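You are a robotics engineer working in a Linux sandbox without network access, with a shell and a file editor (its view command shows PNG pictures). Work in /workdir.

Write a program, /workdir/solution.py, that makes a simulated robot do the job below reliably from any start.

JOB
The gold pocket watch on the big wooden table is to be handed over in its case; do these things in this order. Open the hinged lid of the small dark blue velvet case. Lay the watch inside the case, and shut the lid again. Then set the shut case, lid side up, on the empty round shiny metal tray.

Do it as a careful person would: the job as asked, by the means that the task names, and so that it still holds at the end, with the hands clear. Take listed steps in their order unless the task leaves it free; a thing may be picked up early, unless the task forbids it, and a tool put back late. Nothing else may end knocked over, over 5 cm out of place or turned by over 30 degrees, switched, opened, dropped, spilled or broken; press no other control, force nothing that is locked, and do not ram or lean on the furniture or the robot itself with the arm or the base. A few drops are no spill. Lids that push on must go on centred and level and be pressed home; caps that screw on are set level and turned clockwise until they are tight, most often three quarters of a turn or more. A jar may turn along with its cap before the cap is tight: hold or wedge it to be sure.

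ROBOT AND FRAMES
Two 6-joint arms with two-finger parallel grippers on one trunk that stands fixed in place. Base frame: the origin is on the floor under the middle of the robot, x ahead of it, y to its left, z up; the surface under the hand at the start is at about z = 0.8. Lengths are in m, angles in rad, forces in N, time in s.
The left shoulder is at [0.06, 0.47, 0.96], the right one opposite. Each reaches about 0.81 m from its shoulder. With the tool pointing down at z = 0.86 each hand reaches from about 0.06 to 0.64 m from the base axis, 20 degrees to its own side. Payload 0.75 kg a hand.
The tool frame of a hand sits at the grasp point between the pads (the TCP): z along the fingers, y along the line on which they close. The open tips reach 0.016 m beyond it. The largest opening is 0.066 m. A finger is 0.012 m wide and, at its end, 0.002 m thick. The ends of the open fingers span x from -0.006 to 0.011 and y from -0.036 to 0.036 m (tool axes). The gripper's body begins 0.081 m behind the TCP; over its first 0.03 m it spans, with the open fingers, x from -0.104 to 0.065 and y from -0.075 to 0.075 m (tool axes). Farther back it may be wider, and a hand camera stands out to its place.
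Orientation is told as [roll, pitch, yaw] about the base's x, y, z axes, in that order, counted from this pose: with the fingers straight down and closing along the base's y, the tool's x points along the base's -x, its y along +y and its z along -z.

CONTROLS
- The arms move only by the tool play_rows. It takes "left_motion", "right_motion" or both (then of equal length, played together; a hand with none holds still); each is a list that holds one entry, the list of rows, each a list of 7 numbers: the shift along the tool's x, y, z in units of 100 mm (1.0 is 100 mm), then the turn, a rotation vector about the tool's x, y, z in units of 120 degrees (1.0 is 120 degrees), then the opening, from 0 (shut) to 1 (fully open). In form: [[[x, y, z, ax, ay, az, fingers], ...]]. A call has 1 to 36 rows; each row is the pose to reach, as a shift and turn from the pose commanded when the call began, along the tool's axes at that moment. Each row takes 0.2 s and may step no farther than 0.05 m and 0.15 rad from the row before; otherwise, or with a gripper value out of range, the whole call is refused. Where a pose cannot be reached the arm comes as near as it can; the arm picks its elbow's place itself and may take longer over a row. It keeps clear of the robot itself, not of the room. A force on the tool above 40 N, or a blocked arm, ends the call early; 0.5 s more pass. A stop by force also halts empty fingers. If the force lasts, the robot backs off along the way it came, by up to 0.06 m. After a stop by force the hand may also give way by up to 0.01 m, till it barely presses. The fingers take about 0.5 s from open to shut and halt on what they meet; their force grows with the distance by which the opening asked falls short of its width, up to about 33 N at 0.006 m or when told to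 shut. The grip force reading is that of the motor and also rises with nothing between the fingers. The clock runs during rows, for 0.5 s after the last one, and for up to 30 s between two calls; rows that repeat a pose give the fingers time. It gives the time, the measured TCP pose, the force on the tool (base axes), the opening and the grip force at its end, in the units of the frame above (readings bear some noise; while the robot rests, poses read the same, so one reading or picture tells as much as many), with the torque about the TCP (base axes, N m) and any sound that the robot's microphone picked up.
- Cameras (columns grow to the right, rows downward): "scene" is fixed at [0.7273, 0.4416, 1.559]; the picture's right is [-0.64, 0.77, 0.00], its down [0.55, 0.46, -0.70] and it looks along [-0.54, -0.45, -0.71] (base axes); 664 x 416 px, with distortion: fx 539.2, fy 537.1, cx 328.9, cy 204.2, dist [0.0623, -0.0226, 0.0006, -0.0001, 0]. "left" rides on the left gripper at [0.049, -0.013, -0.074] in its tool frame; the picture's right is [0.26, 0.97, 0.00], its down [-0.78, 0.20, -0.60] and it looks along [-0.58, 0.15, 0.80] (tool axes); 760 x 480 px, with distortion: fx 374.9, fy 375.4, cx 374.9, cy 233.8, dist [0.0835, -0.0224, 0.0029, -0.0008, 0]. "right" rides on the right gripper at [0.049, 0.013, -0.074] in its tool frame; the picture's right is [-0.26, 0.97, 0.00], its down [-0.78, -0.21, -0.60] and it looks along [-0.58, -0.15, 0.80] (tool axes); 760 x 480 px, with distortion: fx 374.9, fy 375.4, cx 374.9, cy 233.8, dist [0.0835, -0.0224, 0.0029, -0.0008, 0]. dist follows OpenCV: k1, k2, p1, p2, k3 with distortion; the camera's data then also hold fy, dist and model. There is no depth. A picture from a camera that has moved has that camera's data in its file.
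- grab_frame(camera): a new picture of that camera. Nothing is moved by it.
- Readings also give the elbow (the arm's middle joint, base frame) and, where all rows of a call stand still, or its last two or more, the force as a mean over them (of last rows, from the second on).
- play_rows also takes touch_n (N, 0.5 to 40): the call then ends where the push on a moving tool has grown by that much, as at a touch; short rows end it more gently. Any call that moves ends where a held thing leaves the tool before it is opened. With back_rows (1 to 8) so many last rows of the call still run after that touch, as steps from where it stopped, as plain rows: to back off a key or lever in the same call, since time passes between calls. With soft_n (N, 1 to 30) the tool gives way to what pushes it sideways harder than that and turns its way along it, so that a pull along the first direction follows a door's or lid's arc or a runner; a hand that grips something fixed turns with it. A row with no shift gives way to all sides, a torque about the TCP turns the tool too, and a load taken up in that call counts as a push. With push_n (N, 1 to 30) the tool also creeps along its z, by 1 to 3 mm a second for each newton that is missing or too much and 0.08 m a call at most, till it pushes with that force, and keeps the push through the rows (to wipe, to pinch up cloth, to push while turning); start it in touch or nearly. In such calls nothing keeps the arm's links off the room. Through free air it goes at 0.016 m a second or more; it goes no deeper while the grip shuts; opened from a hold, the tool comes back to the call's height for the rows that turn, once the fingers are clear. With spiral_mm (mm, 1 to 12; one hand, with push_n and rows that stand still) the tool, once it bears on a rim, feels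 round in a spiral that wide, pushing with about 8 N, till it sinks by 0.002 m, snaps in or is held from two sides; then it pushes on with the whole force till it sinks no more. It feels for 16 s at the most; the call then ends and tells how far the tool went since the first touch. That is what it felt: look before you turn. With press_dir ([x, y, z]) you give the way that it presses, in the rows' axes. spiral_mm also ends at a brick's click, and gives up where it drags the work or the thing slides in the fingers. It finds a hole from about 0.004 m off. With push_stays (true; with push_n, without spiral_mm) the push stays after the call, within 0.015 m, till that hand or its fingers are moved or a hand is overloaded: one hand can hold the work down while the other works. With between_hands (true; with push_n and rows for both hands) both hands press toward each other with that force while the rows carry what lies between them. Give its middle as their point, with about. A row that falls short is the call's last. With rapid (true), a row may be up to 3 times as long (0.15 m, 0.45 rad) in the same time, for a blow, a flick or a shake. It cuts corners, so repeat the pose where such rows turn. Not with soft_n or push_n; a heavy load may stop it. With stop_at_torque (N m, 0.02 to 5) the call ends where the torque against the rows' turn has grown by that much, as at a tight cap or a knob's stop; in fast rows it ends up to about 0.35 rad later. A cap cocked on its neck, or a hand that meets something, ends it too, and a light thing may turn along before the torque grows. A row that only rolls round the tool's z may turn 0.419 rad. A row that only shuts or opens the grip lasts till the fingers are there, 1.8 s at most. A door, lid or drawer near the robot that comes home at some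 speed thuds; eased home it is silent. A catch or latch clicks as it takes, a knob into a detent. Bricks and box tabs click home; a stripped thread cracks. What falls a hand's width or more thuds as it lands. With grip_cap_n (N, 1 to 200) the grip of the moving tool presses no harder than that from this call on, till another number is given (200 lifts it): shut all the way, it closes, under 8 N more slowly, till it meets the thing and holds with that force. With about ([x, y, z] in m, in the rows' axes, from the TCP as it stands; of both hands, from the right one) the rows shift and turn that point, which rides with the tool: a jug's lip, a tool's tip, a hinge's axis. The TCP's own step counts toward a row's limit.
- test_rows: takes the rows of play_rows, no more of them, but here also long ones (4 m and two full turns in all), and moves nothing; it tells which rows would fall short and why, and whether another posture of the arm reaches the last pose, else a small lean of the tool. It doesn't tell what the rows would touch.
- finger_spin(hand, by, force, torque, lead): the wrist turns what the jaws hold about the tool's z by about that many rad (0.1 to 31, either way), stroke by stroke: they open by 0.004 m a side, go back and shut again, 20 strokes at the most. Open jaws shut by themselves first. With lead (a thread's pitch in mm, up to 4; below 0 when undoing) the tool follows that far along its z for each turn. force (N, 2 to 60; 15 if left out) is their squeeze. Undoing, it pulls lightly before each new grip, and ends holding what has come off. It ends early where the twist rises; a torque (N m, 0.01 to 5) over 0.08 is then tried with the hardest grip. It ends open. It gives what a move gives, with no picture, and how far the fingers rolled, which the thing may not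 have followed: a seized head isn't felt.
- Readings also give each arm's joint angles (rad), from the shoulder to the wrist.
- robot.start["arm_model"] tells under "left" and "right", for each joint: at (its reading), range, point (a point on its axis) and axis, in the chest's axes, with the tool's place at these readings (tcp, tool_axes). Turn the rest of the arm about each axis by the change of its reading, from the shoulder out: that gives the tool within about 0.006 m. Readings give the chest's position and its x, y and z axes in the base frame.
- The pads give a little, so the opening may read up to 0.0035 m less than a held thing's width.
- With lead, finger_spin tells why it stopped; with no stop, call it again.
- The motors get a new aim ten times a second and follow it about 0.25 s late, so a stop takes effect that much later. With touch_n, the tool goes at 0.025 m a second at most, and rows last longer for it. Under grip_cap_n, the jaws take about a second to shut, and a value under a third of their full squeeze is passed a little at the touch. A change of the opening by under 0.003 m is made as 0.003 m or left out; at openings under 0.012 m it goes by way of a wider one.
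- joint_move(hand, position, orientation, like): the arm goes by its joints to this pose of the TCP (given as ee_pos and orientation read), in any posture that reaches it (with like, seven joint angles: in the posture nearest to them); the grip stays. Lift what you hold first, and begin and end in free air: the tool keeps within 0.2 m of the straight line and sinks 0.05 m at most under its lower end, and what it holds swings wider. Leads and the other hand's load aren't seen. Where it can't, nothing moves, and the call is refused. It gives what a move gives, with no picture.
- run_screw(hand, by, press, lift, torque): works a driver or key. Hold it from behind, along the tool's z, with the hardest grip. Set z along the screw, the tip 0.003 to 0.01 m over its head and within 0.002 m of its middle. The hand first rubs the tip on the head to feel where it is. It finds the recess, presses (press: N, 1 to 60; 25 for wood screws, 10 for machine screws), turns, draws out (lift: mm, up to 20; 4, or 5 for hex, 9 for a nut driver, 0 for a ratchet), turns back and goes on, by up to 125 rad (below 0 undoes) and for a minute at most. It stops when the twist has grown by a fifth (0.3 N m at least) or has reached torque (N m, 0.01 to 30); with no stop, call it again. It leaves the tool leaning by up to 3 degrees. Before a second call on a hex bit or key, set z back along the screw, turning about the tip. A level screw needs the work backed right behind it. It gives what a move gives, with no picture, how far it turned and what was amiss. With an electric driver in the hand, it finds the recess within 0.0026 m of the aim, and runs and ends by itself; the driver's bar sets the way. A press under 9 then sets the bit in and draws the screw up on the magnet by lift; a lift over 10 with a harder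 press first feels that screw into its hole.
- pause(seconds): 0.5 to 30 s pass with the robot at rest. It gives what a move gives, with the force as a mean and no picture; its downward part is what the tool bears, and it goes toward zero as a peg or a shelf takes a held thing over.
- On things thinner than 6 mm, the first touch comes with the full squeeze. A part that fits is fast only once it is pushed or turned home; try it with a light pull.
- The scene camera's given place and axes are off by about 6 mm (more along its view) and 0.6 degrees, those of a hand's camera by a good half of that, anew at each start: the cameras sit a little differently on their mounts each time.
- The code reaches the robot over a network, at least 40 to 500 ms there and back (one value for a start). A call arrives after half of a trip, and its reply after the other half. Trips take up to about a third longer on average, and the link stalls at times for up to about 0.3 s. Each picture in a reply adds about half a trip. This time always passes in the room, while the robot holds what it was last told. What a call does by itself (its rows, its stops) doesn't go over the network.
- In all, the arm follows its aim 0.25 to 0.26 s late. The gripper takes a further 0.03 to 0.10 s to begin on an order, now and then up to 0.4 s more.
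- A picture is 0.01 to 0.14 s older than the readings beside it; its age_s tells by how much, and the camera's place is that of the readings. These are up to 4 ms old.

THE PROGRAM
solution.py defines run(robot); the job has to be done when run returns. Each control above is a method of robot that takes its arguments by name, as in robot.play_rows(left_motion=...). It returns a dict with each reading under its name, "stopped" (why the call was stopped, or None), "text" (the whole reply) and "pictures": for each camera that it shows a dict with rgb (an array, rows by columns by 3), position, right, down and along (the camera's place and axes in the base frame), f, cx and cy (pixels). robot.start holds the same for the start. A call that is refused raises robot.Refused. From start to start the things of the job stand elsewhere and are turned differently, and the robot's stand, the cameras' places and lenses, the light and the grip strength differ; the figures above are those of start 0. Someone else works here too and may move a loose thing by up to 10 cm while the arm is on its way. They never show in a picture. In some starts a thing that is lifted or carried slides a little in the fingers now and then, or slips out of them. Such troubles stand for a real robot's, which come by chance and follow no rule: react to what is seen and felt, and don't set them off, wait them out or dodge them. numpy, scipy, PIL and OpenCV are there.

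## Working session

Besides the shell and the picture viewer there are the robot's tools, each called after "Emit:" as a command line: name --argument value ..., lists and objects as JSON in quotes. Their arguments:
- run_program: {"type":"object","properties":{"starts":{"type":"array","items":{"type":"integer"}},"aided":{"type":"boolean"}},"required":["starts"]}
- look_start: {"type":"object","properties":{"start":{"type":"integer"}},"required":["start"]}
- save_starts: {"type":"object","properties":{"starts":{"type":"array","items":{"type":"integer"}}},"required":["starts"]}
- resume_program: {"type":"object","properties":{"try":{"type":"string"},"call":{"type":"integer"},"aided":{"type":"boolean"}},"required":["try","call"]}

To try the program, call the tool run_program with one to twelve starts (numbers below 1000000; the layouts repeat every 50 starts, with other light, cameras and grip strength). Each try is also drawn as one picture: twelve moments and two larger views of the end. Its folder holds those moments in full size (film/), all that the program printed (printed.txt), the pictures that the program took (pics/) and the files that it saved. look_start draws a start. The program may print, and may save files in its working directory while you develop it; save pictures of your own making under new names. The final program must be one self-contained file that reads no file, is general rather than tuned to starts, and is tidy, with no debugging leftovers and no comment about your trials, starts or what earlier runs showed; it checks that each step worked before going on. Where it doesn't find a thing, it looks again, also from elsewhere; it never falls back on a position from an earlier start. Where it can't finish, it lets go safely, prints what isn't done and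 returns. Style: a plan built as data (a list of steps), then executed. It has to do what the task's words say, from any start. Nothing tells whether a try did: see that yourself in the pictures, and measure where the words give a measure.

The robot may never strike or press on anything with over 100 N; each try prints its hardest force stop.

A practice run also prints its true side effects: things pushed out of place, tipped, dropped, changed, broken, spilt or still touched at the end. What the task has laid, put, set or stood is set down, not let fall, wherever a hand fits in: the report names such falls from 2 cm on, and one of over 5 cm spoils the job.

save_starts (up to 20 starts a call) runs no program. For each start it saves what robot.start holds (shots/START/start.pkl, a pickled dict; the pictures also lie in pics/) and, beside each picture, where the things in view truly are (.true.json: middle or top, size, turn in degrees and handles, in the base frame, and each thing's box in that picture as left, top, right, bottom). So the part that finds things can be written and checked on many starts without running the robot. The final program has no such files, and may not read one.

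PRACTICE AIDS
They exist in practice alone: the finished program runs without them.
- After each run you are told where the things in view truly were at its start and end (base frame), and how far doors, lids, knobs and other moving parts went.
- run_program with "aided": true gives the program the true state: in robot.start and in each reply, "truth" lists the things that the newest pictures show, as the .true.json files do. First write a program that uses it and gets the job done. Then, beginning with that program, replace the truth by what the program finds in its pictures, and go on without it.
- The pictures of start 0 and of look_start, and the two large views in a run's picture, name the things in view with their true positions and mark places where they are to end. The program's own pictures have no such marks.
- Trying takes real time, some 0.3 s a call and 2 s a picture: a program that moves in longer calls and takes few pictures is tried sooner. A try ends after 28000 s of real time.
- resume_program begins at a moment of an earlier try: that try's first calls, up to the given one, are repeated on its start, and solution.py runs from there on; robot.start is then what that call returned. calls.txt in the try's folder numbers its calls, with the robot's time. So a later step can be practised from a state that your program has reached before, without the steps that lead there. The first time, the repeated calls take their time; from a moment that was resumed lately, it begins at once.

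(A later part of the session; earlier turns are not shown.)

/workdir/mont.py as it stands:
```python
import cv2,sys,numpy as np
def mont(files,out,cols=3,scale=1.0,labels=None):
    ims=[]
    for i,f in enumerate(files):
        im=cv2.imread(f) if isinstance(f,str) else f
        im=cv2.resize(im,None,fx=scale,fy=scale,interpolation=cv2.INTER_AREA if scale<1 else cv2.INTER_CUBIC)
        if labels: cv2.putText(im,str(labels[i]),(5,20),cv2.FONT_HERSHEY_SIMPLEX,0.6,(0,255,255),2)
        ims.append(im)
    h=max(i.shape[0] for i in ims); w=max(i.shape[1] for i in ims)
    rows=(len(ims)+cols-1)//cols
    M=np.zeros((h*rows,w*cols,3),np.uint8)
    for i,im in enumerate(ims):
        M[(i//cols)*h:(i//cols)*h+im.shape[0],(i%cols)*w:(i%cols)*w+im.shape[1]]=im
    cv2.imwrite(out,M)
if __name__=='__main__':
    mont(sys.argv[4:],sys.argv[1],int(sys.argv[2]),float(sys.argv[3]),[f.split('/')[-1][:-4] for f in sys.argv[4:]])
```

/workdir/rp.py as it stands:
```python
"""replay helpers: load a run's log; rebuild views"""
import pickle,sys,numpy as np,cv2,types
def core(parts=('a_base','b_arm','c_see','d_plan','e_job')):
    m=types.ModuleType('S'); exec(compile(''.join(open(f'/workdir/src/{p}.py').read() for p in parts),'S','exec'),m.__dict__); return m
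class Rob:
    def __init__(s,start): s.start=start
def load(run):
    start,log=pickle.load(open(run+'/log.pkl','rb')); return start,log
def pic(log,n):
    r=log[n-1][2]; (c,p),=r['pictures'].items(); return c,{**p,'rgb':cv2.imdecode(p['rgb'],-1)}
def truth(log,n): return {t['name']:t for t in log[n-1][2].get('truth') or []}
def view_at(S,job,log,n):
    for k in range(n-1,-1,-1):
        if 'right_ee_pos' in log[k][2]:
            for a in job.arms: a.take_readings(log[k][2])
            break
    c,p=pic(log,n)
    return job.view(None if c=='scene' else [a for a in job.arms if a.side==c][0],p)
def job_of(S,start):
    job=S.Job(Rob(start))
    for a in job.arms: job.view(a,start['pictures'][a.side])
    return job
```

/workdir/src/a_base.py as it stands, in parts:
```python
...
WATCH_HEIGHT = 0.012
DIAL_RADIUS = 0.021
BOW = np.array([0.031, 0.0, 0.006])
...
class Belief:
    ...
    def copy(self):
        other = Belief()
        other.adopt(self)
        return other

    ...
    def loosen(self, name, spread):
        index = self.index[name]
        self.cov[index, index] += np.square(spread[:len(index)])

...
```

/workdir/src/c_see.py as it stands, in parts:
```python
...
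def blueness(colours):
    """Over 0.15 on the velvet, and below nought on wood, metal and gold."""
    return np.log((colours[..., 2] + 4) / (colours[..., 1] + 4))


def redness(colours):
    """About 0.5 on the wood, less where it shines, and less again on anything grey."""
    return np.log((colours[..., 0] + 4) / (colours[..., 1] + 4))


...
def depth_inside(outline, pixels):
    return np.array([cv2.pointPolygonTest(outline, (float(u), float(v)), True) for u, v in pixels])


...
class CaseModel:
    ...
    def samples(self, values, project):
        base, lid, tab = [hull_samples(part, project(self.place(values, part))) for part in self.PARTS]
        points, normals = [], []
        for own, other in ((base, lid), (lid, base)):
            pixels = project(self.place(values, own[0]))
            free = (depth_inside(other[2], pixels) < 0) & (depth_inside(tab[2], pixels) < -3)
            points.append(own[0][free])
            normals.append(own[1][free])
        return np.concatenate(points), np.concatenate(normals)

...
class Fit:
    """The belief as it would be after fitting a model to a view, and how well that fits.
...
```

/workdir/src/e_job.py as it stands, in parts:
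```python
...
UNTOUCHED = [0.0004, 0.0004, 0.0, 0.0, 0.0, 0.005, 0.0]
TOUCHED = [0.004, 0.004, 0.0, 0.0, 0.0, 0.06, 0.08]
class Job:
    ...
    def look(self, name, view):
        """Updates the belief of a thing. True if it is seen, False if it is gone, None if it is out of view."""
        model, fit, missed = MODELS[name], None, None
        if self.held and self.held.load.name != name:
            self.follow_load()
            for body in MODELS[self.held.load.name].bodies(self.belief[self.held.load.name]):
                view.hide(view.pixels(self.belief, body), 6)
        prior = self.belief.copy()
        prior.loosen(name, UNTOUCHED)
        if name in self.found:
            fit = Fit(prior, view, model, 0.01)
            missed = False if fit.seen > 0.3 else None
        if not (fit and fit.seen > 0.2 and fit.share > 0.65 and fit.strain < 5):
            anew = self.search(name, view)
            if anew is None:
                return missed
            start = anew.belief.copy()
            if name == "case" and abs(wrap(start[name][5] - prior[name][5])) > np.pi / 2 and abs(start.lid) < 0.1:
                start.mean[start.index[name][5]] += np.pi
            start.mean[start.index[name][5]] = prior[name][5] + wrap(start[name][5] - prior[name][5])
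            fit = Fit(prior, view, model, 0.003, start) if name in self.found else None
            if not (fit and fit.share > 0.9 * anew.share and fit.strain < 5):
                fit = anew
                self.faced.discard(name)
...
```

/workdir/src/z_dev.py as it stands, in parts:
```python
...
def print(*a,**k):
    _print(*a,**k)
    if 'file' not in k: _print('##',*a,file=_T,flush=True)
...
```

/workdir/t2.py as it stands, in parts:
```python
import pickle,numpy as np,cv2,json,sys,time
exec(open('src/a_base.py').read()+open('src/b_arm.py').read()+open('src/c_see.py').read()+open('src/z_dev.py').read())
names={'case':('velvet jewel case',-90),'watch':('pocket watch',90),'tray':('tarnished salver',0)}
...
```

View /workdir/v/a.png

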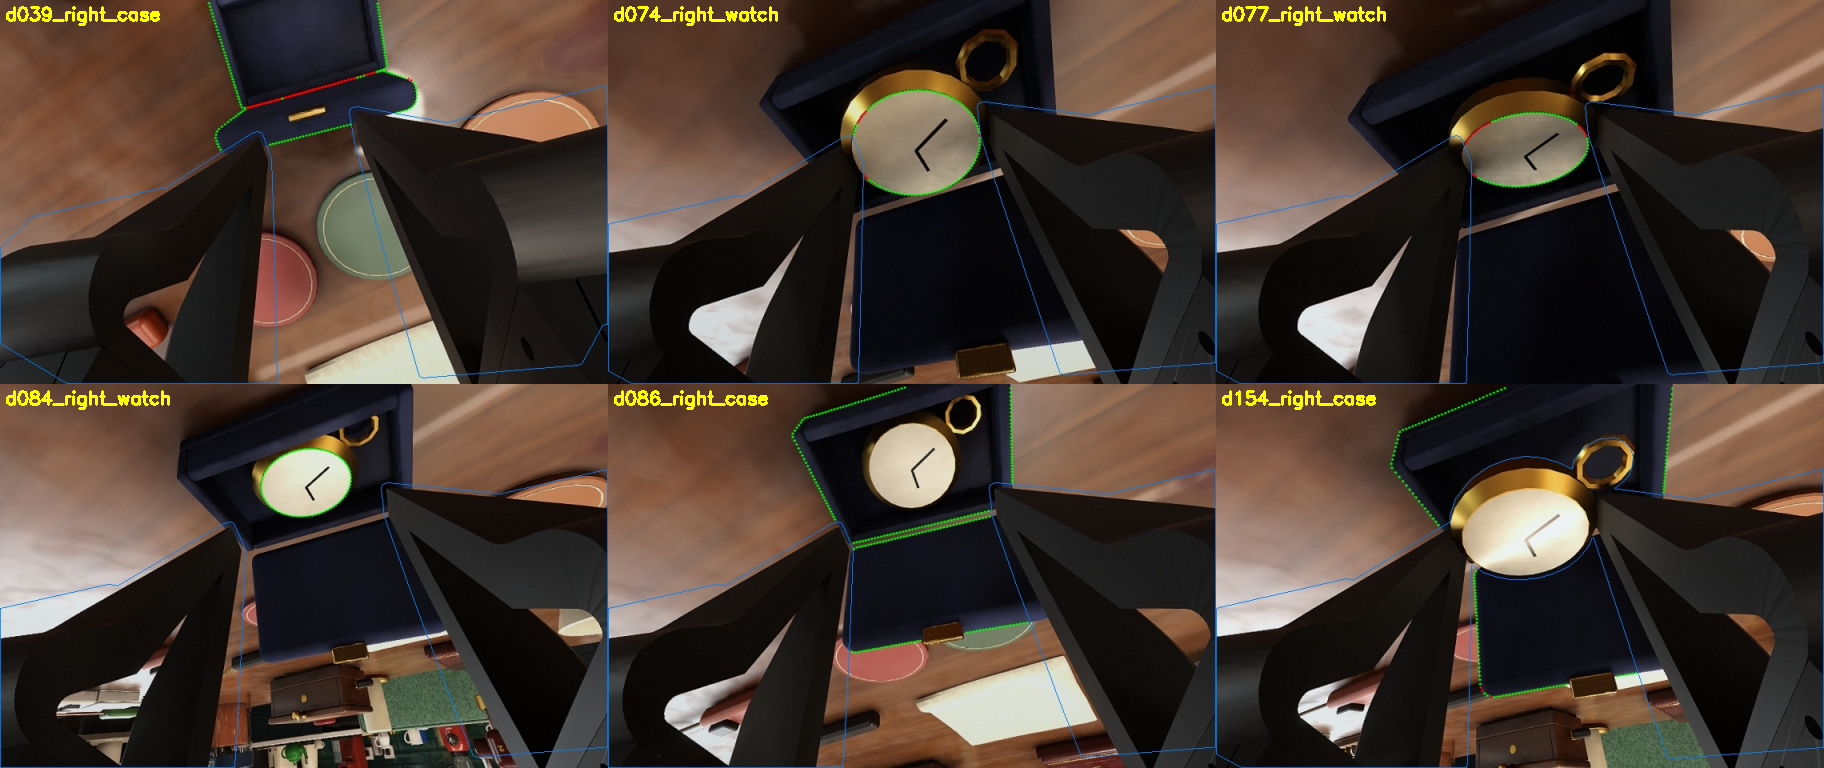

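```bash
cd /workdir && python3 - <<'EOF'
import re
def sub(f,a,b,n=1):
    s=open(f).read(); assert s.count(a)>=1,(f,a); open(f,'w').write(s.replace(a,b) if n==0 else s.replace(a,b,n))
sub('src/a_base.py','DIAL_RADIUS = 0.021','DIAL_RADIUS = 0.02015')
sub('src/c_see.py','free = (depth_inside(other[2], pixels) < 0) & (depth_inside(tab[2], pixels) < -3)','free = (depth_inside(other[2], pixels) < -3) & (depth_inside(tab[2], pixels) < -3)')
sub('src/e_job.py','''        prior = self.belief.copy()
        prior.loosen(name, UNTOUCHED)
        if name in self.found:
            fit = Fit(prior, view, model, 0.01)
            missed = False if fit.seen > 0.3 else None
        if not (fit and fit.seen > 0.2 and fit.share > 0.65 and fit.strain < 5):
''','''        prior = self.belief.copy()
        for spread, leeway in ((UNTOUCHED, 0.01), (TOUCHED, 0.016)) if name in self.found else ():
            prior.loosen(name, spread)
            fit = Fit(prior, view, model, leeway)
            missed = False if fit.seen > 0.3 else None
            if fit.seen > 0.2 and fit.share > 0.65 and fit.strain < 4.5:
                break
        else:
''')
EOF
cat > ed.py <<'EOF'
def sub(f,a,b,n=1):
    f='/workdir/src/'+f; s=open(f).read(); assert s.count(a)==n,(f,s.count(a),a); open(f,'w').write(s.replace(a,b))
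EOF
./build.sh d_plan.py e_job.py z_dev.py; python3 t2.py scene | tail -8
```

```text
Traceback (most recent call last):
  File "/workdir/t2.py", line 2, in <module>
    exec(open('src/a_base.py').read()+open('src/b_arm.py').read()+open('src/c_see.py').read()+open('src/z_dev.py').read())
    ~~~~^^^^^^^^^^^^^^^^^^^^^^^^^^^^^^^^^^^^^^^^^^^^^^^^^^^^^^^^^^^^^^^^^^^^^^^^^^^^^^^^^^^^^^^^^^^^^^^^^^^^^^^^^^^^^^^^^^
  File "<string>", line 1055, in <module>
  File "<string>", line 1031, in _wrap
NameError: name 'Job' is not defined
```

Emit:
run_program --starts '[1,2]' --aided true

```text
start 1: the program ran to its end; ended at 192 s after 138 calls; force stops 0; side effects: none; picture: runs/010_start1/film.png
truly, at the start (base frame, m): jewel case lid middle [0.433, -0.337, 0.829], turned to -0.0 degrees (shut 0.0, open 100.0); pocket watch middle [0.246, -0.112, 0.806], turned 11.0 degrees; jewel case inside top [0.433, -0.337, 0.806], turned -107.0 degrees; velvet jewel case middle [0.433, -0.337, 0.811], turned -107.0 degrees; tarnished salver middle [0.362, 0.102, 0.808], turned 120.0 degrees; napkin ring middle [0.32, -0.45, 0.813], turned 90.0 degrees; walnut middle [0.594, -0.059, 0.82], turned -45.0 degrees; leather coaster middle [0.575, -0.46, 0.803], turned 90.0 degrees; walnut middle [0.594, -0.101, 0.82], turned 50.0 degrees; juice glass middle [0.6, 0.08, 0.843], turned 90.0 degrees; lighter trigger middle [0.565, -0.642, 0.823], slid to -0.0 (shut 0.0, open 0.005); candle lighter middle [0.565, -0.67, 0.81], turned -90.0 degrees; leather coaster middle [0.575, -0.36, 0.803], turned 90.0 degrees; walnut middle [0.63, -0.038, 0.82], turned -78.0 degrees; nut dish middle [0.63, -0.08, 0.81], turned 90.0 degrees; walnut middle [0.63, -0.122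, 0.82], turned 102.0 degrees
truly, at the end (base frame, m): jewel case lid middle [0.361, 0.101, 0.833], turned to -0.0 degrees (shut 0.0, open 100.0); pocket watch middle [0.361, 0.098, 0.816], turned 15.0 degrees; jewel case inside top [0.361, 0.101, 0.81], turned -105.0 degrees; velvet jewel case middle [0.361, 0.101, 0.815], turned -105.0 degrees; tarnished salver middle [0.362, 0.102, 0.808], turned 120.0 degrees; napkin ring middle [0.32, -0.45, 0.813], turned 90.0 degrees; leather coaster middle [0.575, -0.46, 0.803], turned 90.0 degrees; leather coaster middle [0.575, -0.36, 0.803], turned 90.0 degrees; lighter trigger middle [0.565, -0.642, 0.823], slid to -0.0 (shut 0.0, open 0.005); candle lighter middle [0.565, -0.67, 0.81], turned -90.0 degrees; orange half middle [0.596, 0.28, 0.826], turned 90.0 degrees; leather coaster middle [0.575, -0.26, 0.803], turned 90.0 degrees
truly, parts that move: jewel case lid turns from 0 (shut) to 100 (open) degrees: -0 at the start, -0 to 98.1 on the way, -0 at the end; lighter trigger slides from 0 (shut) to 5 (open) mm: -0 at the start, -0 to -0 on the way, -0 at the end
calls 138 t 192 real 588

start 2: the program ran to its end; ended at 139 s after 109 calls; force stops 0; side effects: pocket watch is still touched; picture: runs/010_start2/film.png
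truly, at the start (base frame, m): jewel case lid middle [0.498, -0.159, 0.829], turned to -0.0 degrees (shut 0.0, open 100.0); pocket watch middle [0.385, -0.122, 0.806], turned 118.0 degrees; jewel case inside top [0.498, -0.159, 0.806], turned 119.0 degrees; velvet jewel case middle [0.498, -0.159, 0.811], turned 119.0 degrees; tarnished salver middle [0.358, 0.175, 0.808], turned -73.0 degrees; napkin ring middle [0.37, -0.4, 0.813], turned 90.0 degrees; leather coaster middle [0.625, -0.31, 0.803], turned 90.0 degrees; leather coaster middle [0.625, -0.41, 0.803], turned 90.0 degrees; leather coaster middle [0.625, -0.21, 0.803], turned 90.0 degrees; juice glass middle [0.65, 0.13, 0.843], turned 90.0 degrees; candle lighter middle [0.615, -0.62, 0.81], turned -90.0 degrees; walnut middle [0.644, -0.009, 0.82], turned -45.0 degrees; walnut middle [0.644, -0.051, 0.82], turned 50.0 degrees; walnut middle [0.68, 0.012, 0.82], turned -78.0 degrees; nut dish middle [0.68, -0.03, 0.81], turned 90.0 degrees; walnut middle [0.68, -0.072, 0.82], turned 102.0 degrees
truly, at the end (base frame, m): jewel case lid middle [0.523, -0.218, 0.852], turned to 97.2 degrees (shut 0.0, open 100.0); pocket watch middle [0.283, -0.474, 1.051], turned 139.0 degrees; jewel case inside top [0.503, -0.184, 0.806], turned -149.0 degrees; velvet jewel case middle [0.503, -0.184, 0.811], turned -149.0 degrees; tarnished salver middle [0.358, 0.175, 0.808], turned -73.0 degrees; napkin ring middle [0.37, -0.4, 0.813], turned 90.0 degrees; lighter trigger middle [0.615, -0.592, 0.823], slid to -0.0 (shut 0.0, open 0.005); candle lighter middle [0.615, -0.62, 0.81], turned -90.0 degrees; leather coaster middle [0.625, -0.41, 0.803], turned 90.0 degrees
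truly, parts that move: jewel case lid turns from 0 (shut) to 100 (open) degrees: -0 at the start, -0 to 97.2 on the way, 97.2 at the end; lighter trigger slides from 0 (shut) to 5 (open) mm: -0 at the start, -0 to -0 on the way, -0 at the end
open the lid: the case does not show where it was
lay the watch in the case: the watch does not show between the fingers
lay the watch in the case: the watch does not show between the fingers
lay the watch in the case: the watch does not show between the fingers
lay the watch in the case: the watch does not show between the fingers
Not done: lay the watch in the case
calls 109 t 139 real 423
```

```bash
cd /workdir && cat > tr.py <<'EOF'
"""tr.py RUN a b [flags]  flags: m=moves l=looks s=structure q=joint misses"""
import sys,re,glob
run=glob.glob('/workdir/runs/'+sys.argv[1].replace('_','_start'))[0]; a,b=int(sys.argv[2]),int(sys.argv[3]); fl=sys.argv[4] if len(sys.argv)>4 else 'mls'
n=0
for l in open(run+'/trace.txt'):
    m=re.match(r' *(\d+) +(\d+) ( *)(.*)',l)
    if not m:
        if a<=n<=b: print(l.rstrip()[:200])
        continue
    n=int(m[1]); t=m[4]
    if not a<=n<=b: continue
    kind='m' if t.startswith('>') else 'l' if t.startswith(('look','check')) else 's'
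    if kind not in fl: continue
    if kind=='m':
        if 'q' not in fl: t=re.sub(r' q\[.*?\]','',t)
        t=re.sub(r'F\[ *\S+ +\S+ +(\S+) *\]',r'Fz\1',t)
    if kind=='l':
        if 'scene' in t and 'S' not in fl and 'True' in t: continue
        if 'p' not in fl: t=re.sub(r'(case|watch|tray) \[.*?\]',r'\1',t); t=re.sub(r' yaw\[.*?\]','',t)
        t=re.sub(r' tilt\[-?0\.\d -?0\.\d\]','',t).replace(' ttilt 0','').replace('True ','')
    print(n,t.replace('right','R').replace('left','L').replace('0.','.').strip())
EOF
python3 tr.py 010_1 47 140; python3 tr.py 010_2 0 140 s
```

```text
47 > R [247.9 -112.1 821.7][155.9 7.9] miss[-.5 -.1 -.1] Fz5.3
48 look R 1.00/1.00/.3 watch ERR[4.5 -.8 .1] [.3]
49 > R [251.6 -114.9 801.3][154.6 8.0] miss[.7 -1.8 -.5] Fz3.7
50 look R .99/1.00/1.0 watch ERR[4.5 -.9 .1] [.9]
51 grip (.0, 20) -> 46.6 f 18.8
52 check R  1.00/.85/.3 watch ERR[4.4 .1 -.3] [.9] grip[-1.2 -1.7 1.4][53.5 8.2] w46.6
52 lift
53 > R [252.4 -113.8 835.5][154.2 8.2] miss[.2 1.0 -.1] Fz-1.1
54 check R  .98/.87/.1 watch ERR[4.7 -1.0 -1.1] [-1.2] grip[-1.1 -1.6 1.6][55.4 8.0] w46.6
55 move watch cost 1.0 R grip[-1.1 -1.6 1.6][55.4 8.0] to[444.1 -344.2 805.9][103.4] final True (.0s)
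55 carry  case
56 > R [378.3 -265.4 837.8][155.6 8.1] miss[.6 2.9 1.9] Fz3.6
57 look R .99/.47/.4 case lid[97.1] ERR[3.6 -.3 -.1] [.3] tlid 97.9
58 > R [445.9 -344.6 835.8][158.6 8.1] miss[.1 .3 .0] Fz.7
58 set_down  case
59 check R  .94/.88/.4 watch ERR[4.1 -.1 -.9] [.6] grip[-1.0 -1.5 1.7][53.0 8.3] w46.6
60 look R .99/.33/.8 case lid[97.2] ERR[3.4 -.5 -.1] [.4] tlid 97.9
61 > R [446.0 -343.7 827.4][156.9 8.4] miss[.3 1.4 -.2] Fz4.8
62 check R  .99/.88/.1 watch ERR[4.4 -.2 -1.5] [.4] ttilt 1 grip[-.8 -1.4 1.9][53.4 8.0] w46.6
63 look R .90/.37/.6 case lid[97.2] ERR[3.5 -.6 -.1] [.4] tlid 97.9
64 > R [445.6 -346.7 827.2][156.9 8.0] miss[.1 -1.7 -.7] Fz-8.5
65 check R  .97/.88/.1 watch ERR[4.1 -.2 -1.8] [.4] grip[-.8 -1.3 2.0][53.5 7.9] w46.6
66 look R .91/.36/1.0 case lid[97.2] ERR[3.3 -.5 -.1] [.5] tlid 97.9
67 > R [445.3 -344.5 828.8][156.6 7.8] miss[-.0 .3 .9] Fz.8
68 check R  .96/.88/.1 watch ERR[3.7 .0 -1.1] [.0] grip[-.9 -1.4 1.9][53.6 8.0] w46.6
69 look R .94/.37/.3 case lid[97.3] ERR[3.4 -.5 -.1] [.4] tlid 97.9
70 check R  .97/.88/.1 watch ERR[3.7 .0 -1.1] [.1] grip[-.9 -1.4 1.9][53.4 8.0] w46.6
71 look R .94/.37/.1 case lid[97.3] ERR[3.4 -.5 -.1] [.4] tlid 97.9
72 > R [445.9 -344.9 821.0][157.2 8.2] miss[.5 .0 .2] Fz6.
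73 check R  .87/.88/.1 watch ERR[4.4 -.5 -1.0] [1.2] grip[-.8 -1.3 2.1][53.1 7.9] w46.6
74 look R .99/.41/.6 case lid[97.3] ERR[3.2 -.5 -.1] [.5] tlid 97.9
75 > R [445.9 -345.5 807.5][156.7 8.2] miss[.7 -.6 1.0] Fz7.
76 check R  .85/.88/.1 watch ERR[3.4 -.0 -.5] [-1.2] grip[-.7 -1.4 2.0][54.9 7.9] w46.6
77 look R .98/.38/.6 case lid[97.3] ERR[3.6 -.6 -.1] [.4] tlid 97.9
77 let_go
78 grip (.055,) -> 54.7 f .2
79 > R [441.0 -342.7 853.2][156.5 8.6] miss[.8 .7 1.0] Fz-9.6
80 look R 1.00/1.00/.1 watch ERR[3.4 -.2 -.2] [.5]
81 > R [44.6 -339.9 866.7][163.3 6.1] miss[.7 1.2 1.8] Fz-1.
82 look R 1.00/.62/.3 case lid[97.9] ERR[3.8 -.4 -.1] [.3] tlid 98.0
82 look R 1.00/1.00/.4 watch ERR[3.4 -.1 .0] [.4]
82 swing_lid
82 close_in R case
83 > R [491.3 -356.3 905.5][163.5 -21.6] miss[.6 .1 1.0] Fz-4.
84 look R .98/.59/1.0 case lid[97.6] ERR[3.5 -.5 -.1] [.4] tlid 98.0
85 > R [483.6 -354.6 887.3][163.3 -21.5] miss[1.1 -.8 2.9] Fz-.9
86 look R .99/.55/.8 case lid[97.5] ERR[3.5 -.6 -.1] [.3] tlid 98.0
87 > R [483.1 -354.1 885.1][163.3 -21.2] miss[.7 -.1 .7] Fz.
88 look R .99/.54/.8 case lid[97.4] ERR[3.4 -.5 -.1] [.3] tlid 98.0
89 grip (.0, 10) -> 15.6 f 8.8
90 look R 1.00/.47/.5 case lid[97.7] ERR[3.7 -.2 -.1] [.4] tlid 98.1
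91 > R [431.6 -338.7 866.9][163.8 28.0] miss[-1.7 -.0 -1.4] Fz-2.3
92 look R .95/.54/.9 case lid[45.6] ERR[3.7 .2 -.1] [-.2] tlid 45.7
93 grip (.034,) -> 33.7 f .1
94 > R [418.5 -336.1 886.2][163.7 27.7] miss[-2.0 -.5 -3.2] Fz-6.5
95 look R .92/.55/.9 case lid[44.3] ERR[4.1 .1 -.1] [-.0] tlid 44.5
95 close_in R case
96 > R [433.4 -341.6 887.4][162.7 -16.1] miss[-.4 -.0 -1.3] Fz-1.5
97 look R .98/.64/1.0 case lid[44.4] ERR[3.9 .4 -.1] [-.1] tlid 44.5
98 > R [426.6 -338.8 867.1][163.0 -16.1] miss[-1.3 .6 -.7] Fz5.6
99 look R .96/.52/.5 case lid[44.3] ERR[3.9 .4 -.1] [-.0] tlid 44.5
100 grip (.0, 10) -> 15.6 f 9.4
101 look R .94/.44/.5 case lid[42.7] ERR[4.2 -.1 -.1] [-.3] tlid 44.3
102 > R [41.8 -335.8 819.2][162.7 27.7] miss[.4 -2.7 1.8] Fz13.9
103 look R .98/.53/.6 case lid[-.2] ERR[4.0 .7 -.1] [-.2] tlid 1.0
  !! 104 None ['heard: thud']
104 grip (.034,) -> 33.7 f .1
105 > R [398.7 -333.4 839.3][162.6 27.4] miss[-.7 -1.4 -2.3] Fz-7.4
106 look R .97/.66/.3 case lid[-.1] ERR[3.5 -.1 -.1] [.3] tlid -.0
107 > R [392.2 -332.3 919.8][162.5 13.4] miss[-1.7 -.5 -.2] Fz-9.1
108 look scene None .30/.83/.1 .25/1.00/.2 .25/1.00/.1 .52/.88/1.0 .29/1.00/.9 watch ERR[3.3 3.8 -.1] [1.4]
108 move case cost 1.6 R grip[.0 17.0 7.0][9.0 24.0] to[365.7 101.2 807.0][165.0] final True (.0s)
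108 pick case R
108 close_in R case
108 hover R
109 > R [425.8 -412.1 919.7][-107.5 24.0] miss[1.2 -1.0 -.0] Fz.2
110 look R 1.00/.80/.8 case lid[-.1] ERR[3.2 .5 -.1] [.3] tlid -.0
111 > R [429.2 -391.9 876.2][-107.6 23.7] miss[-1.2 -.5 -.6] Fz6.7
112 look R .99/.99/.4 case lid[-.1] ERR[3.3 .6 -.1] [.3] tlid -.0
113 > R [435.0 -38.2 846.6][-107.8 24.0] miss[.4 -1.7 -.4] Fz6.2
114 look R .97/1.00/.5 case lid[-.1] ERR[3.4 .6 -.1] [.4] tlid -.0
115 > R [438.5 -361.2 805.3][-107.8 23.9] miss[-1.7 .4 -1.7] Fz5.6
116 look R .93/.82/.6 case lid[-.2] ERR[3.3 .6 -.1] [.5] tlid -.0
117 > R [441.1 -361.2 807.1][-107.3 24.1] miss[.9 .4 .2] Fz-8.6
118 look R .91/.84/.5 case lid[-.2] ERR[3.3 .6 -.1] [.5] tlid -.0
119 grip (.0, 28) -> 59.5 f 27.5
120 check R  .90/.83/.3 case lid[-.2] ERR[3.2 .3 -.4] [.9] tlid -.0 grip[.1 16.5 7.4][89.8 24.1] w59.5
120 lift
121 > R [438.8 -362.4 837.2][-107.2 23.9] miss[-2.3 -.9 -4.3] Fz-12.4
122 check R  .93/.83/.2 case lid[-.2] ERR[3.7 1.3 -.4] [1.0] ttilt 1 tlid -.0 grip[.1 16.5 7.5][89.7 24.1] w59.5
123 move case cost 1.5 R grip[.1 16.5 7.5][89.7 24.1] to[365.5 101.4 807.0][165.0] final True (.0s)
123 carry  tray
124 > R [382.9 -31.2 835.9][-106.1 23.4] miss[-1.8 -.9 -3.2] Fz-.5
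125 look R None .56/.20/.4 .89/.18/.5 .28/1.00/.4 .25/1.00/.6 tray ERR[3.5 -.6 .0]
127 > R [361.4 83.5 839.6][-105.2 24.1] miss[.3 -2.1 -1.9] Fz-.8
127 set_down  tray
128 check R  .85/.82/.6 case tilt[-3.0 1.0] lid[-.2] ERR[2.9 .5 -.2] [.9] ttilt 3 tlid -.0 grip[.1 16.4 7.9][89.8 27.3] w59.5
129 look R .68/.20/.4 tray ERR[3.1 -.0 -.0]
130 > R [358.6 84.6 822.4][-105.2 26.4] miss[-2.1 -1.3 -7.4] Fz-7.5
131 check R  .77/.82/.1 case lid[-.2] ERR[3.0 .6 .3] [1.0] ttilt 1 tlid -.0 grip[.1 16.5 7.9][89.8 27.3] w59.5
132 > R [359.9 86.3 815.2][-105.0 27.1] miss[-.8 .2 1.8] Fz3.6
133 check R  .69/.82/.2 case lid[-.2] ERR[3.3 .2 .2] [.2] tlid -.0 grip[.1 16.5 7.9][89.8 27.2] w59.5
133 let_go
134 grip (.066,) -> 66.0 f .0
135 > R [354.1 68.0 86.7][-104.9 27.7] miss[-1.1 1.6 5.9] Fz-4.8
136 look R .79/.87/.3 case lid[-.2] ERR[3.4 .9 .8] [.1] tlid -.0
137 > R [354.2 68.2 925.5][-104.9 14.4] miss[.2 -.2 5.6] Fz-6.7
138 > R [287.0 -468.2 1049.2][179.3 2.9] miss[-1.0 .7 3.1] Fz5.9
## calls 138 t 192 real 588
7 find_tab
7 move case cost .4 R grip[.0 -21.1 5.0][9.0 -.0] to[50.0 -20.0 80.0][12.0] final True (.3s)
7 move case cost .4 R grip[.0 -21.1 5.0][9.0 -.0] to[50.0 -20.0 80.0][12.0] final True (.3s)
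7 pick case R
7 close_in R case
7 hover R
18 grip (.0, 28) -> 59.5 f 25.1
19 lift
21 move case cost .3 R grip[.1 -21.2 3.0][9.2 -.0] to[50.0 -18.0 80.0][12.0] final True (.1s)
21 carry
22 set_down
27 let_go
28 grip (.066,) -> 66.0 f .0
30 swing_lid
30 close_in R case
## open the lid: the case does not show where it was
34 recover
36 find_tab
36 swing_lid
36 close_in R case
36 hover R
45 grip (.0, 10) -> 15.6 f 9.2
49 grip (.034,) -> 33.5 f .1
51 close_in R case
56 grip (.0, 10) -> 15.6 f 9.8
62 grip (.034,) -> 34.5 f .0
65 move watch cost .6 R grip[-.4 .5 1.7][-53.0 8.0] to[506.0 -187.1 806.0][18.8] final True (.0s)
65 pick watch R
65 close_in R watch
65 hover R
74 grip (.0, 20) -> 46.7 f 17.9
75 lift
78 move watch cost .6 R grip[-.8 .8 1.4][-51.9 8.5] to[505.3 -186.5 805.9][18.8] final True (.0s)
78 carry  case
81 set_down  case
## lay the watch in the case: the watch does not show between the fingers
88 recover
88 lift
90 move watch cost .2 R grip[-.9 .7 1.5][-5.9 8.4] to[504.9 -186.0 805.9][18.7] final True (.0s)
90 carry  case
91 set_down  case
## lay the watch in the case: the watch does not show between the fingers
95 recover
95 lift
98 move watch cost .2 R grip[-.8 .6 1.6][-5.9 8.2] to[504.9 -186.0 805.9][18.7] final True (.0s)
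98 carry  case
99 set_down  case
## lay the watch in the case: the watch does not show between the fingers
100 recover
100 lift
102 move watch cost .1 R grip[-.8 .7 1.5][-52.5 8.3] to[504.9 -185.9 805.9][18.6] final True (.0s)
102 carry  case
103 set_down  case
## lay the watch in the case: the watch does not show between the fingers
107 recover
## Not done: lay the watch in the case
## calls 109 t 139 real 423
```

```bash
cd /workdir && sed -i "s/t.replace('right','R').replace('left','L').replace('0.','.').strip()/re.sub(r'(?<![0-9])0\\\\.','.',t.replace('right','R').replace('left','L')).strip()/" tr.py && python3 tr.py 010_2 16 36; python3 tr.py 010_2 80 89 l;  cd runs/010_start2; python3 ../../mont.py ../../v/a.png 3 0.8 d034_right_case.jpg d088_right_watch.jpg d100_right_watch.jpg ../010_start1/d103_right_case.jpg ../010_start1/d129_right_tray.jpg ../010_start1/d133_right_case.jpg
```

```text
16 > R [509.8 -183.9 803.6][120.2 -.1] miss[-.4 -.1 -1.4] Fz5.
17 look R 1.00/.34/.7 case lid[.0] ERR[1.6 -6.6 -.0] [1.3] tlid -.0
18 grip (.0, 28) -> 59.5 f 25.1
19 check R  .98/.28/.2 case lid[.0] ERR[2.0 -6.9 .3] [.9] tlid -.0 grip[.1 -21.2 3.0][90.2 -.1] w59.5
19 lift
20 > R [507.3 -184.5 833.3][120.3 -.1] miss[-2.1 -.2 -3.8] Fz-7.4
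21 check R  1.00/.27/.0 case lid[.0] ERR[1.6 -6.2 .3] [1.0] tlid -.0 grip[.1 -21.2 3.0][90.2 -.0] w59.5
21 move case cost .3 R grip[.1 -21.2 3.0][90.2 -.0] to[500.0 -180.0 800.0][120.0] final True (.1s)
21 carry
22 > R [516.5 -169.7 832.2][-149.8 -.8] miss[-1.6 -.4 -4.7] Fz-1.2
22 set_down
23 check R  .98/.28/.1 case lid[.0] ERR[3.3 -5.3 -.6] [.9] ttilt 1 tlid -.0 grip[.1 -21.2 3.0][90.2 -.2] w59.5
24 > R [518.8 -168.1 820.3][-149.6 -.2] miss[.6 1.2 2.2] Fz5.
25 check R  1.00/.27/.1 case lid[.0] ERR[3.7 -5.7 .2] [1.1] tlid -.0 grip[.1 -21.1 3.1][90.2 -.1] w59.5
26 > R [518.1 -170.0 803.4][-149.5 .1] miss[-.2 -.6 1.8] Fz10.3
27 check R  1.00/.27/.1 case lid[.0] ERR[2.9 -5.7 -.7] [1.3] ttilt 1 tlid -.0 grip[.1 -21.0 3.1][90.2 -.1] w59.5
27 let_go
28 grip (.066,) -> 66.0 f .0
29 > R [517.4 -170.5 846.4][-149.8 -.0] miss[-.3 -.3 -.9] Fz-8.4
30 look R .97/.53/.2 case lid[.0] ERR[2.9 -5.9 .0] [1.0] tlid -.0
30 swing_lid
30 close_in R case
31 > R [475.8 -140.5 842.1][120.1 27.7] miss[-.7 -.2 1.2] Fz.2
32 look R .81/.82/1.2 case lid[.0] ERR[2.6 -5.6 .0] [.6] tlid -.0
33 > R [480.5 -149.7 820.3][119.8 27.9] miss[-1.1 -.7 -1.1] Fz6.5
34 look R False .59/.72/.8 .59/.73/.6 .59/.72/.7 .60/.72/1.1 .60/.72/1.2 case lid[.0] ERR[2.6 -5.6 .0] [.6] tlid -.0
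## open the lid: the case does not show where it was
34 recover
35 > R [472.2 -138.2 919.0][119.7 14.0] miss[-1.3 -.5 -1.2] Fz-8.4
36 look scene None .00/.00/.0 .00/.00/.0 .36/.46/.2 .27/.44/.4 watch ERR[2.0 -7.7 -.0] [-3.4]
36 find_tab
36 swing_lid
36 close_in R case
36 hover R
80 look R .88/.62/1.0 case lid[96.4] ERR[.5 -3.4 -.1] [-.4] tlid 97.2
82 check R  .66/.89/.1 watch ERR[.0 -5.2 -.5] [.4] ttilt 1 grip[-.8 .6 1.6][-52.5 8.2] w46.5
83 look R .88/.36/.8 case lid[96.5] ERR[.3 -3.5 -.1] [-.4] tlid 97.2
85 check R  .69/.88/.2 watch ERR[.7 -3.9 -.2] [-.9] grip[-1.0 .7 1.4][-51.5 8.4] w46.5
86 look R .95/.42/1.2 case lid[96.5] ERR[.3 -3.3 -.1] [-.3] tlid 97.2
88 check R  .63/.88/.1 .64/.88/.1 watch ERR[.9 -4.8 -.2] [-1.7] ttilt 1 grip[-1.0 .7 1.4][-51.5 8.4] w46.5
## lay the watch in the case: the watch does not show between the fingers
89 check R  .72/.88/.1 watch ERR[1.0 -4.8 -.2] [-2.2] ttilt 1 grip[-.9 .7 1.5][-50.9 8.4] w46.5
```

View /workdir/v/a.png

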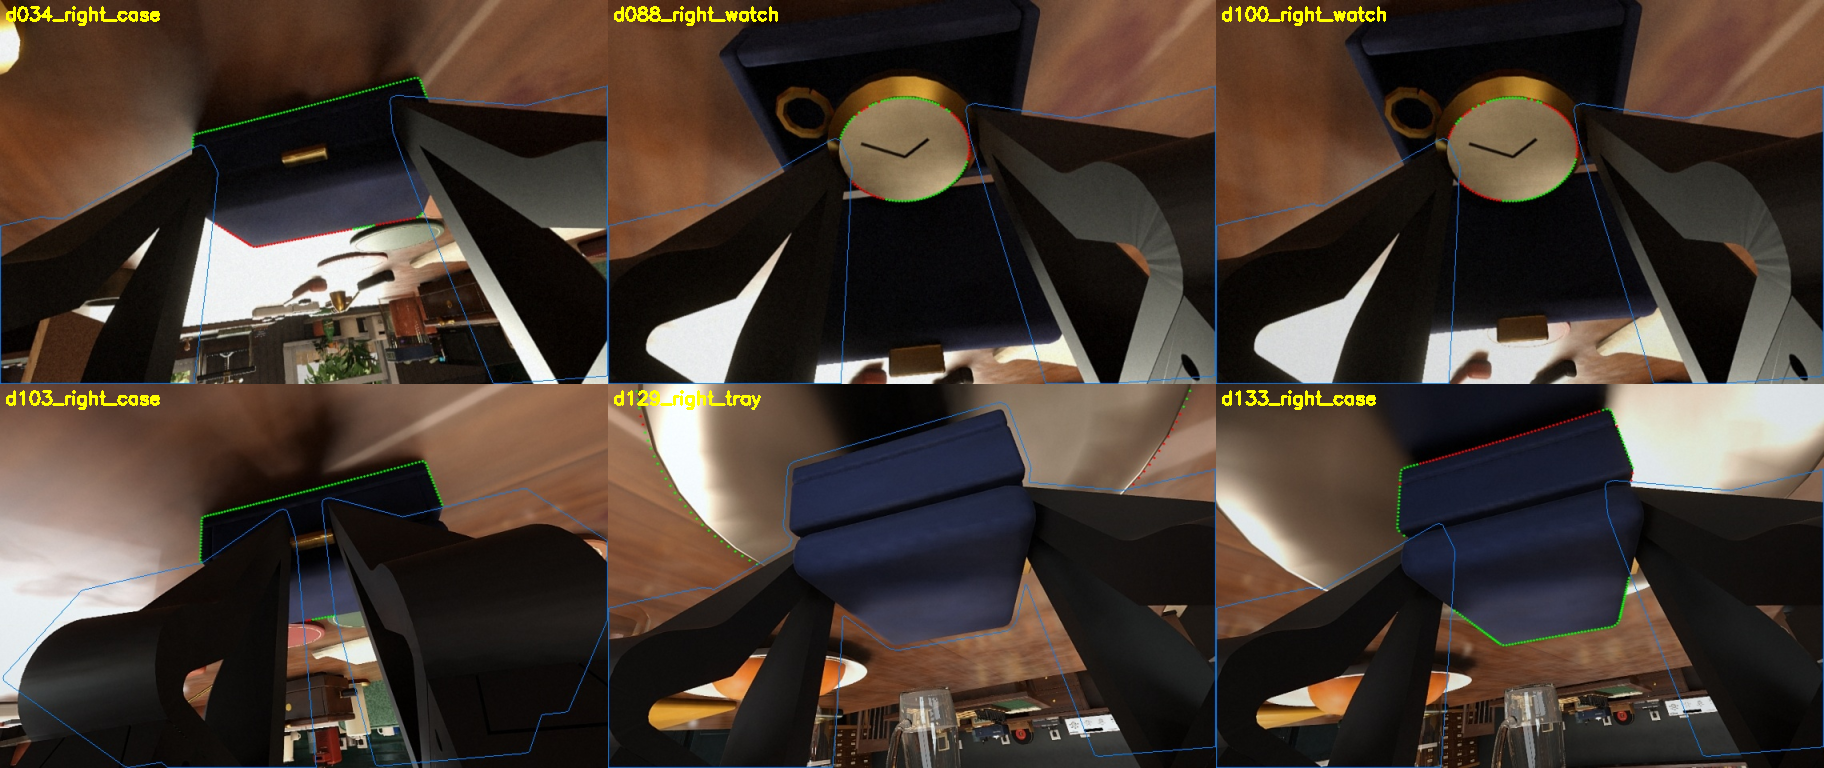

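```bash
cd /workdir && cat > c2.py <<'EOF'
from rp import *
S=core()
for run,n,pts in (('runs/010_start2',34,[(330,290),(330,320),(450,270),(450,295),(380,135),(380,110)]),('runs/010_start2',88,[(440,180),(455,180),(320,230),(310,245),(370,130),(370,110),(300,170)]),('runs/010_start1',133,[(350,85),(350,50)])):
    start,log=load(run); c,p=pic(log,n); im=cv2.blur(p['rgb'].astype('f4'),(3,3))
    for x,y in pts: print(n,(x,y),im[y,x].round(),'blue %.2f red %.2f'%(S.blueness(im[y,x]),S.redness(im[y,x])))
EOF
python3 c2.py; cat t2.py
```

```text
34 (330, 290) [68. 70. 81.] blue 0.14 red -0.02
34 (330, 320) [240. 242. 242.] blue 0.00 red -0.01
34 (450, 270) [62. 61. 76.] blue 0.22 red 0.02
34 (450, 295) [46. 47. 34.] blue -0.29 red -0.02
34 (380, 135) [8. 6. 8.] blue 0.16 red 0.13
34 (380, 110) [51. 28. 17.] blue -0.42 red 0.53
88 (440, 180) [119.  97.  69.] blue -0.33 red 0.19
88 (455, 180) [21.  8.  1.] blue -0.81 red 0.74
88 (320, 230) [113.  92.  66.] blue -0.31 red 0.20
88 (310, 245) [128. 115. 103.] blue -0.11 red 0.10
88 (370, 130) [153. 131.  96.] blue -0.30 red 0.15
88 (370, 110) [189. 136.  45.] blue -1.05 red 0.33
88 (300, 170) [144. 122.  89.] blue -0.31 red 0.16
133 (350, 85) [24. 28. 45.] blue 0.44 red -0.13
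133 (350, 50) [ 7.  8. 14.] blue 0.42 red -0.07
import pickle,numpy as np,cv2,json,sys,time
exec(open('src/a_base.py').read()+open('src/b_arm.py').read()+open('src/c_see.py').read()+open('src/z_dev.py').read())
names={'case':('velvet jewel case',-90),'watch':('pocket watch',90),'tray':('tarnished salver',0)}
cam=sys.argv[1];DEBUG=1
for s in range(40):
    class R: start=pickle.load(open(f'shots/{s}/start.pkl','rb'))
    T={t['name']:t for t in json.load(open(f'shots/{s}/pics/000_{cam}.true.json'))['things']}
    out=[]
    for n,(tn,off) in names.items():
        B=Belief();B.assume('case',np.zeros(7),[1,1,1,1,1,1,1e-3]);arms={h:Arm(R,h,B) for h in('left','right')}
        v=View(R.start['pictures'][cam],arms.get(cam))
        if cam=='scene':
            for a in arms.values():
                for b in arm_bodies(a): v.hide(v.pixels(B,b))
        t0=time.time();fits=[]
        for g in MODELS[n].guesses(v,B):
            b=B.copy();b.assume(n,g,[.02,.02,3e-4,2e-3,2e-3,.3,.15]);fits.append(Fit(b,v,MODELS[n],.018))
        t=T.get(tn)
        if not fits: out.append(f'{n} none {"(vis)" if t and "box" in t else ""}'.ljust(34));continue
        f=max(fits,key=lambda f:f.share);y=MODELS[n].facing(v,f.belief);x=f.belief[n]
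        e=(x[:2]-t['centre'][:2])*1000 if t else np.array([999,999])
        out.append((f'{n} '+'/'.join('%.2f'%k.share for k in fits)+' s%.1f e%3.0f'%(f.seen,norm(e))+('' if y is None or not t else ' y%.0f'%np.degrees(wrap(y-np.radians(t['yaw']+off))))).ljust(34))
    print(s,*out)
```

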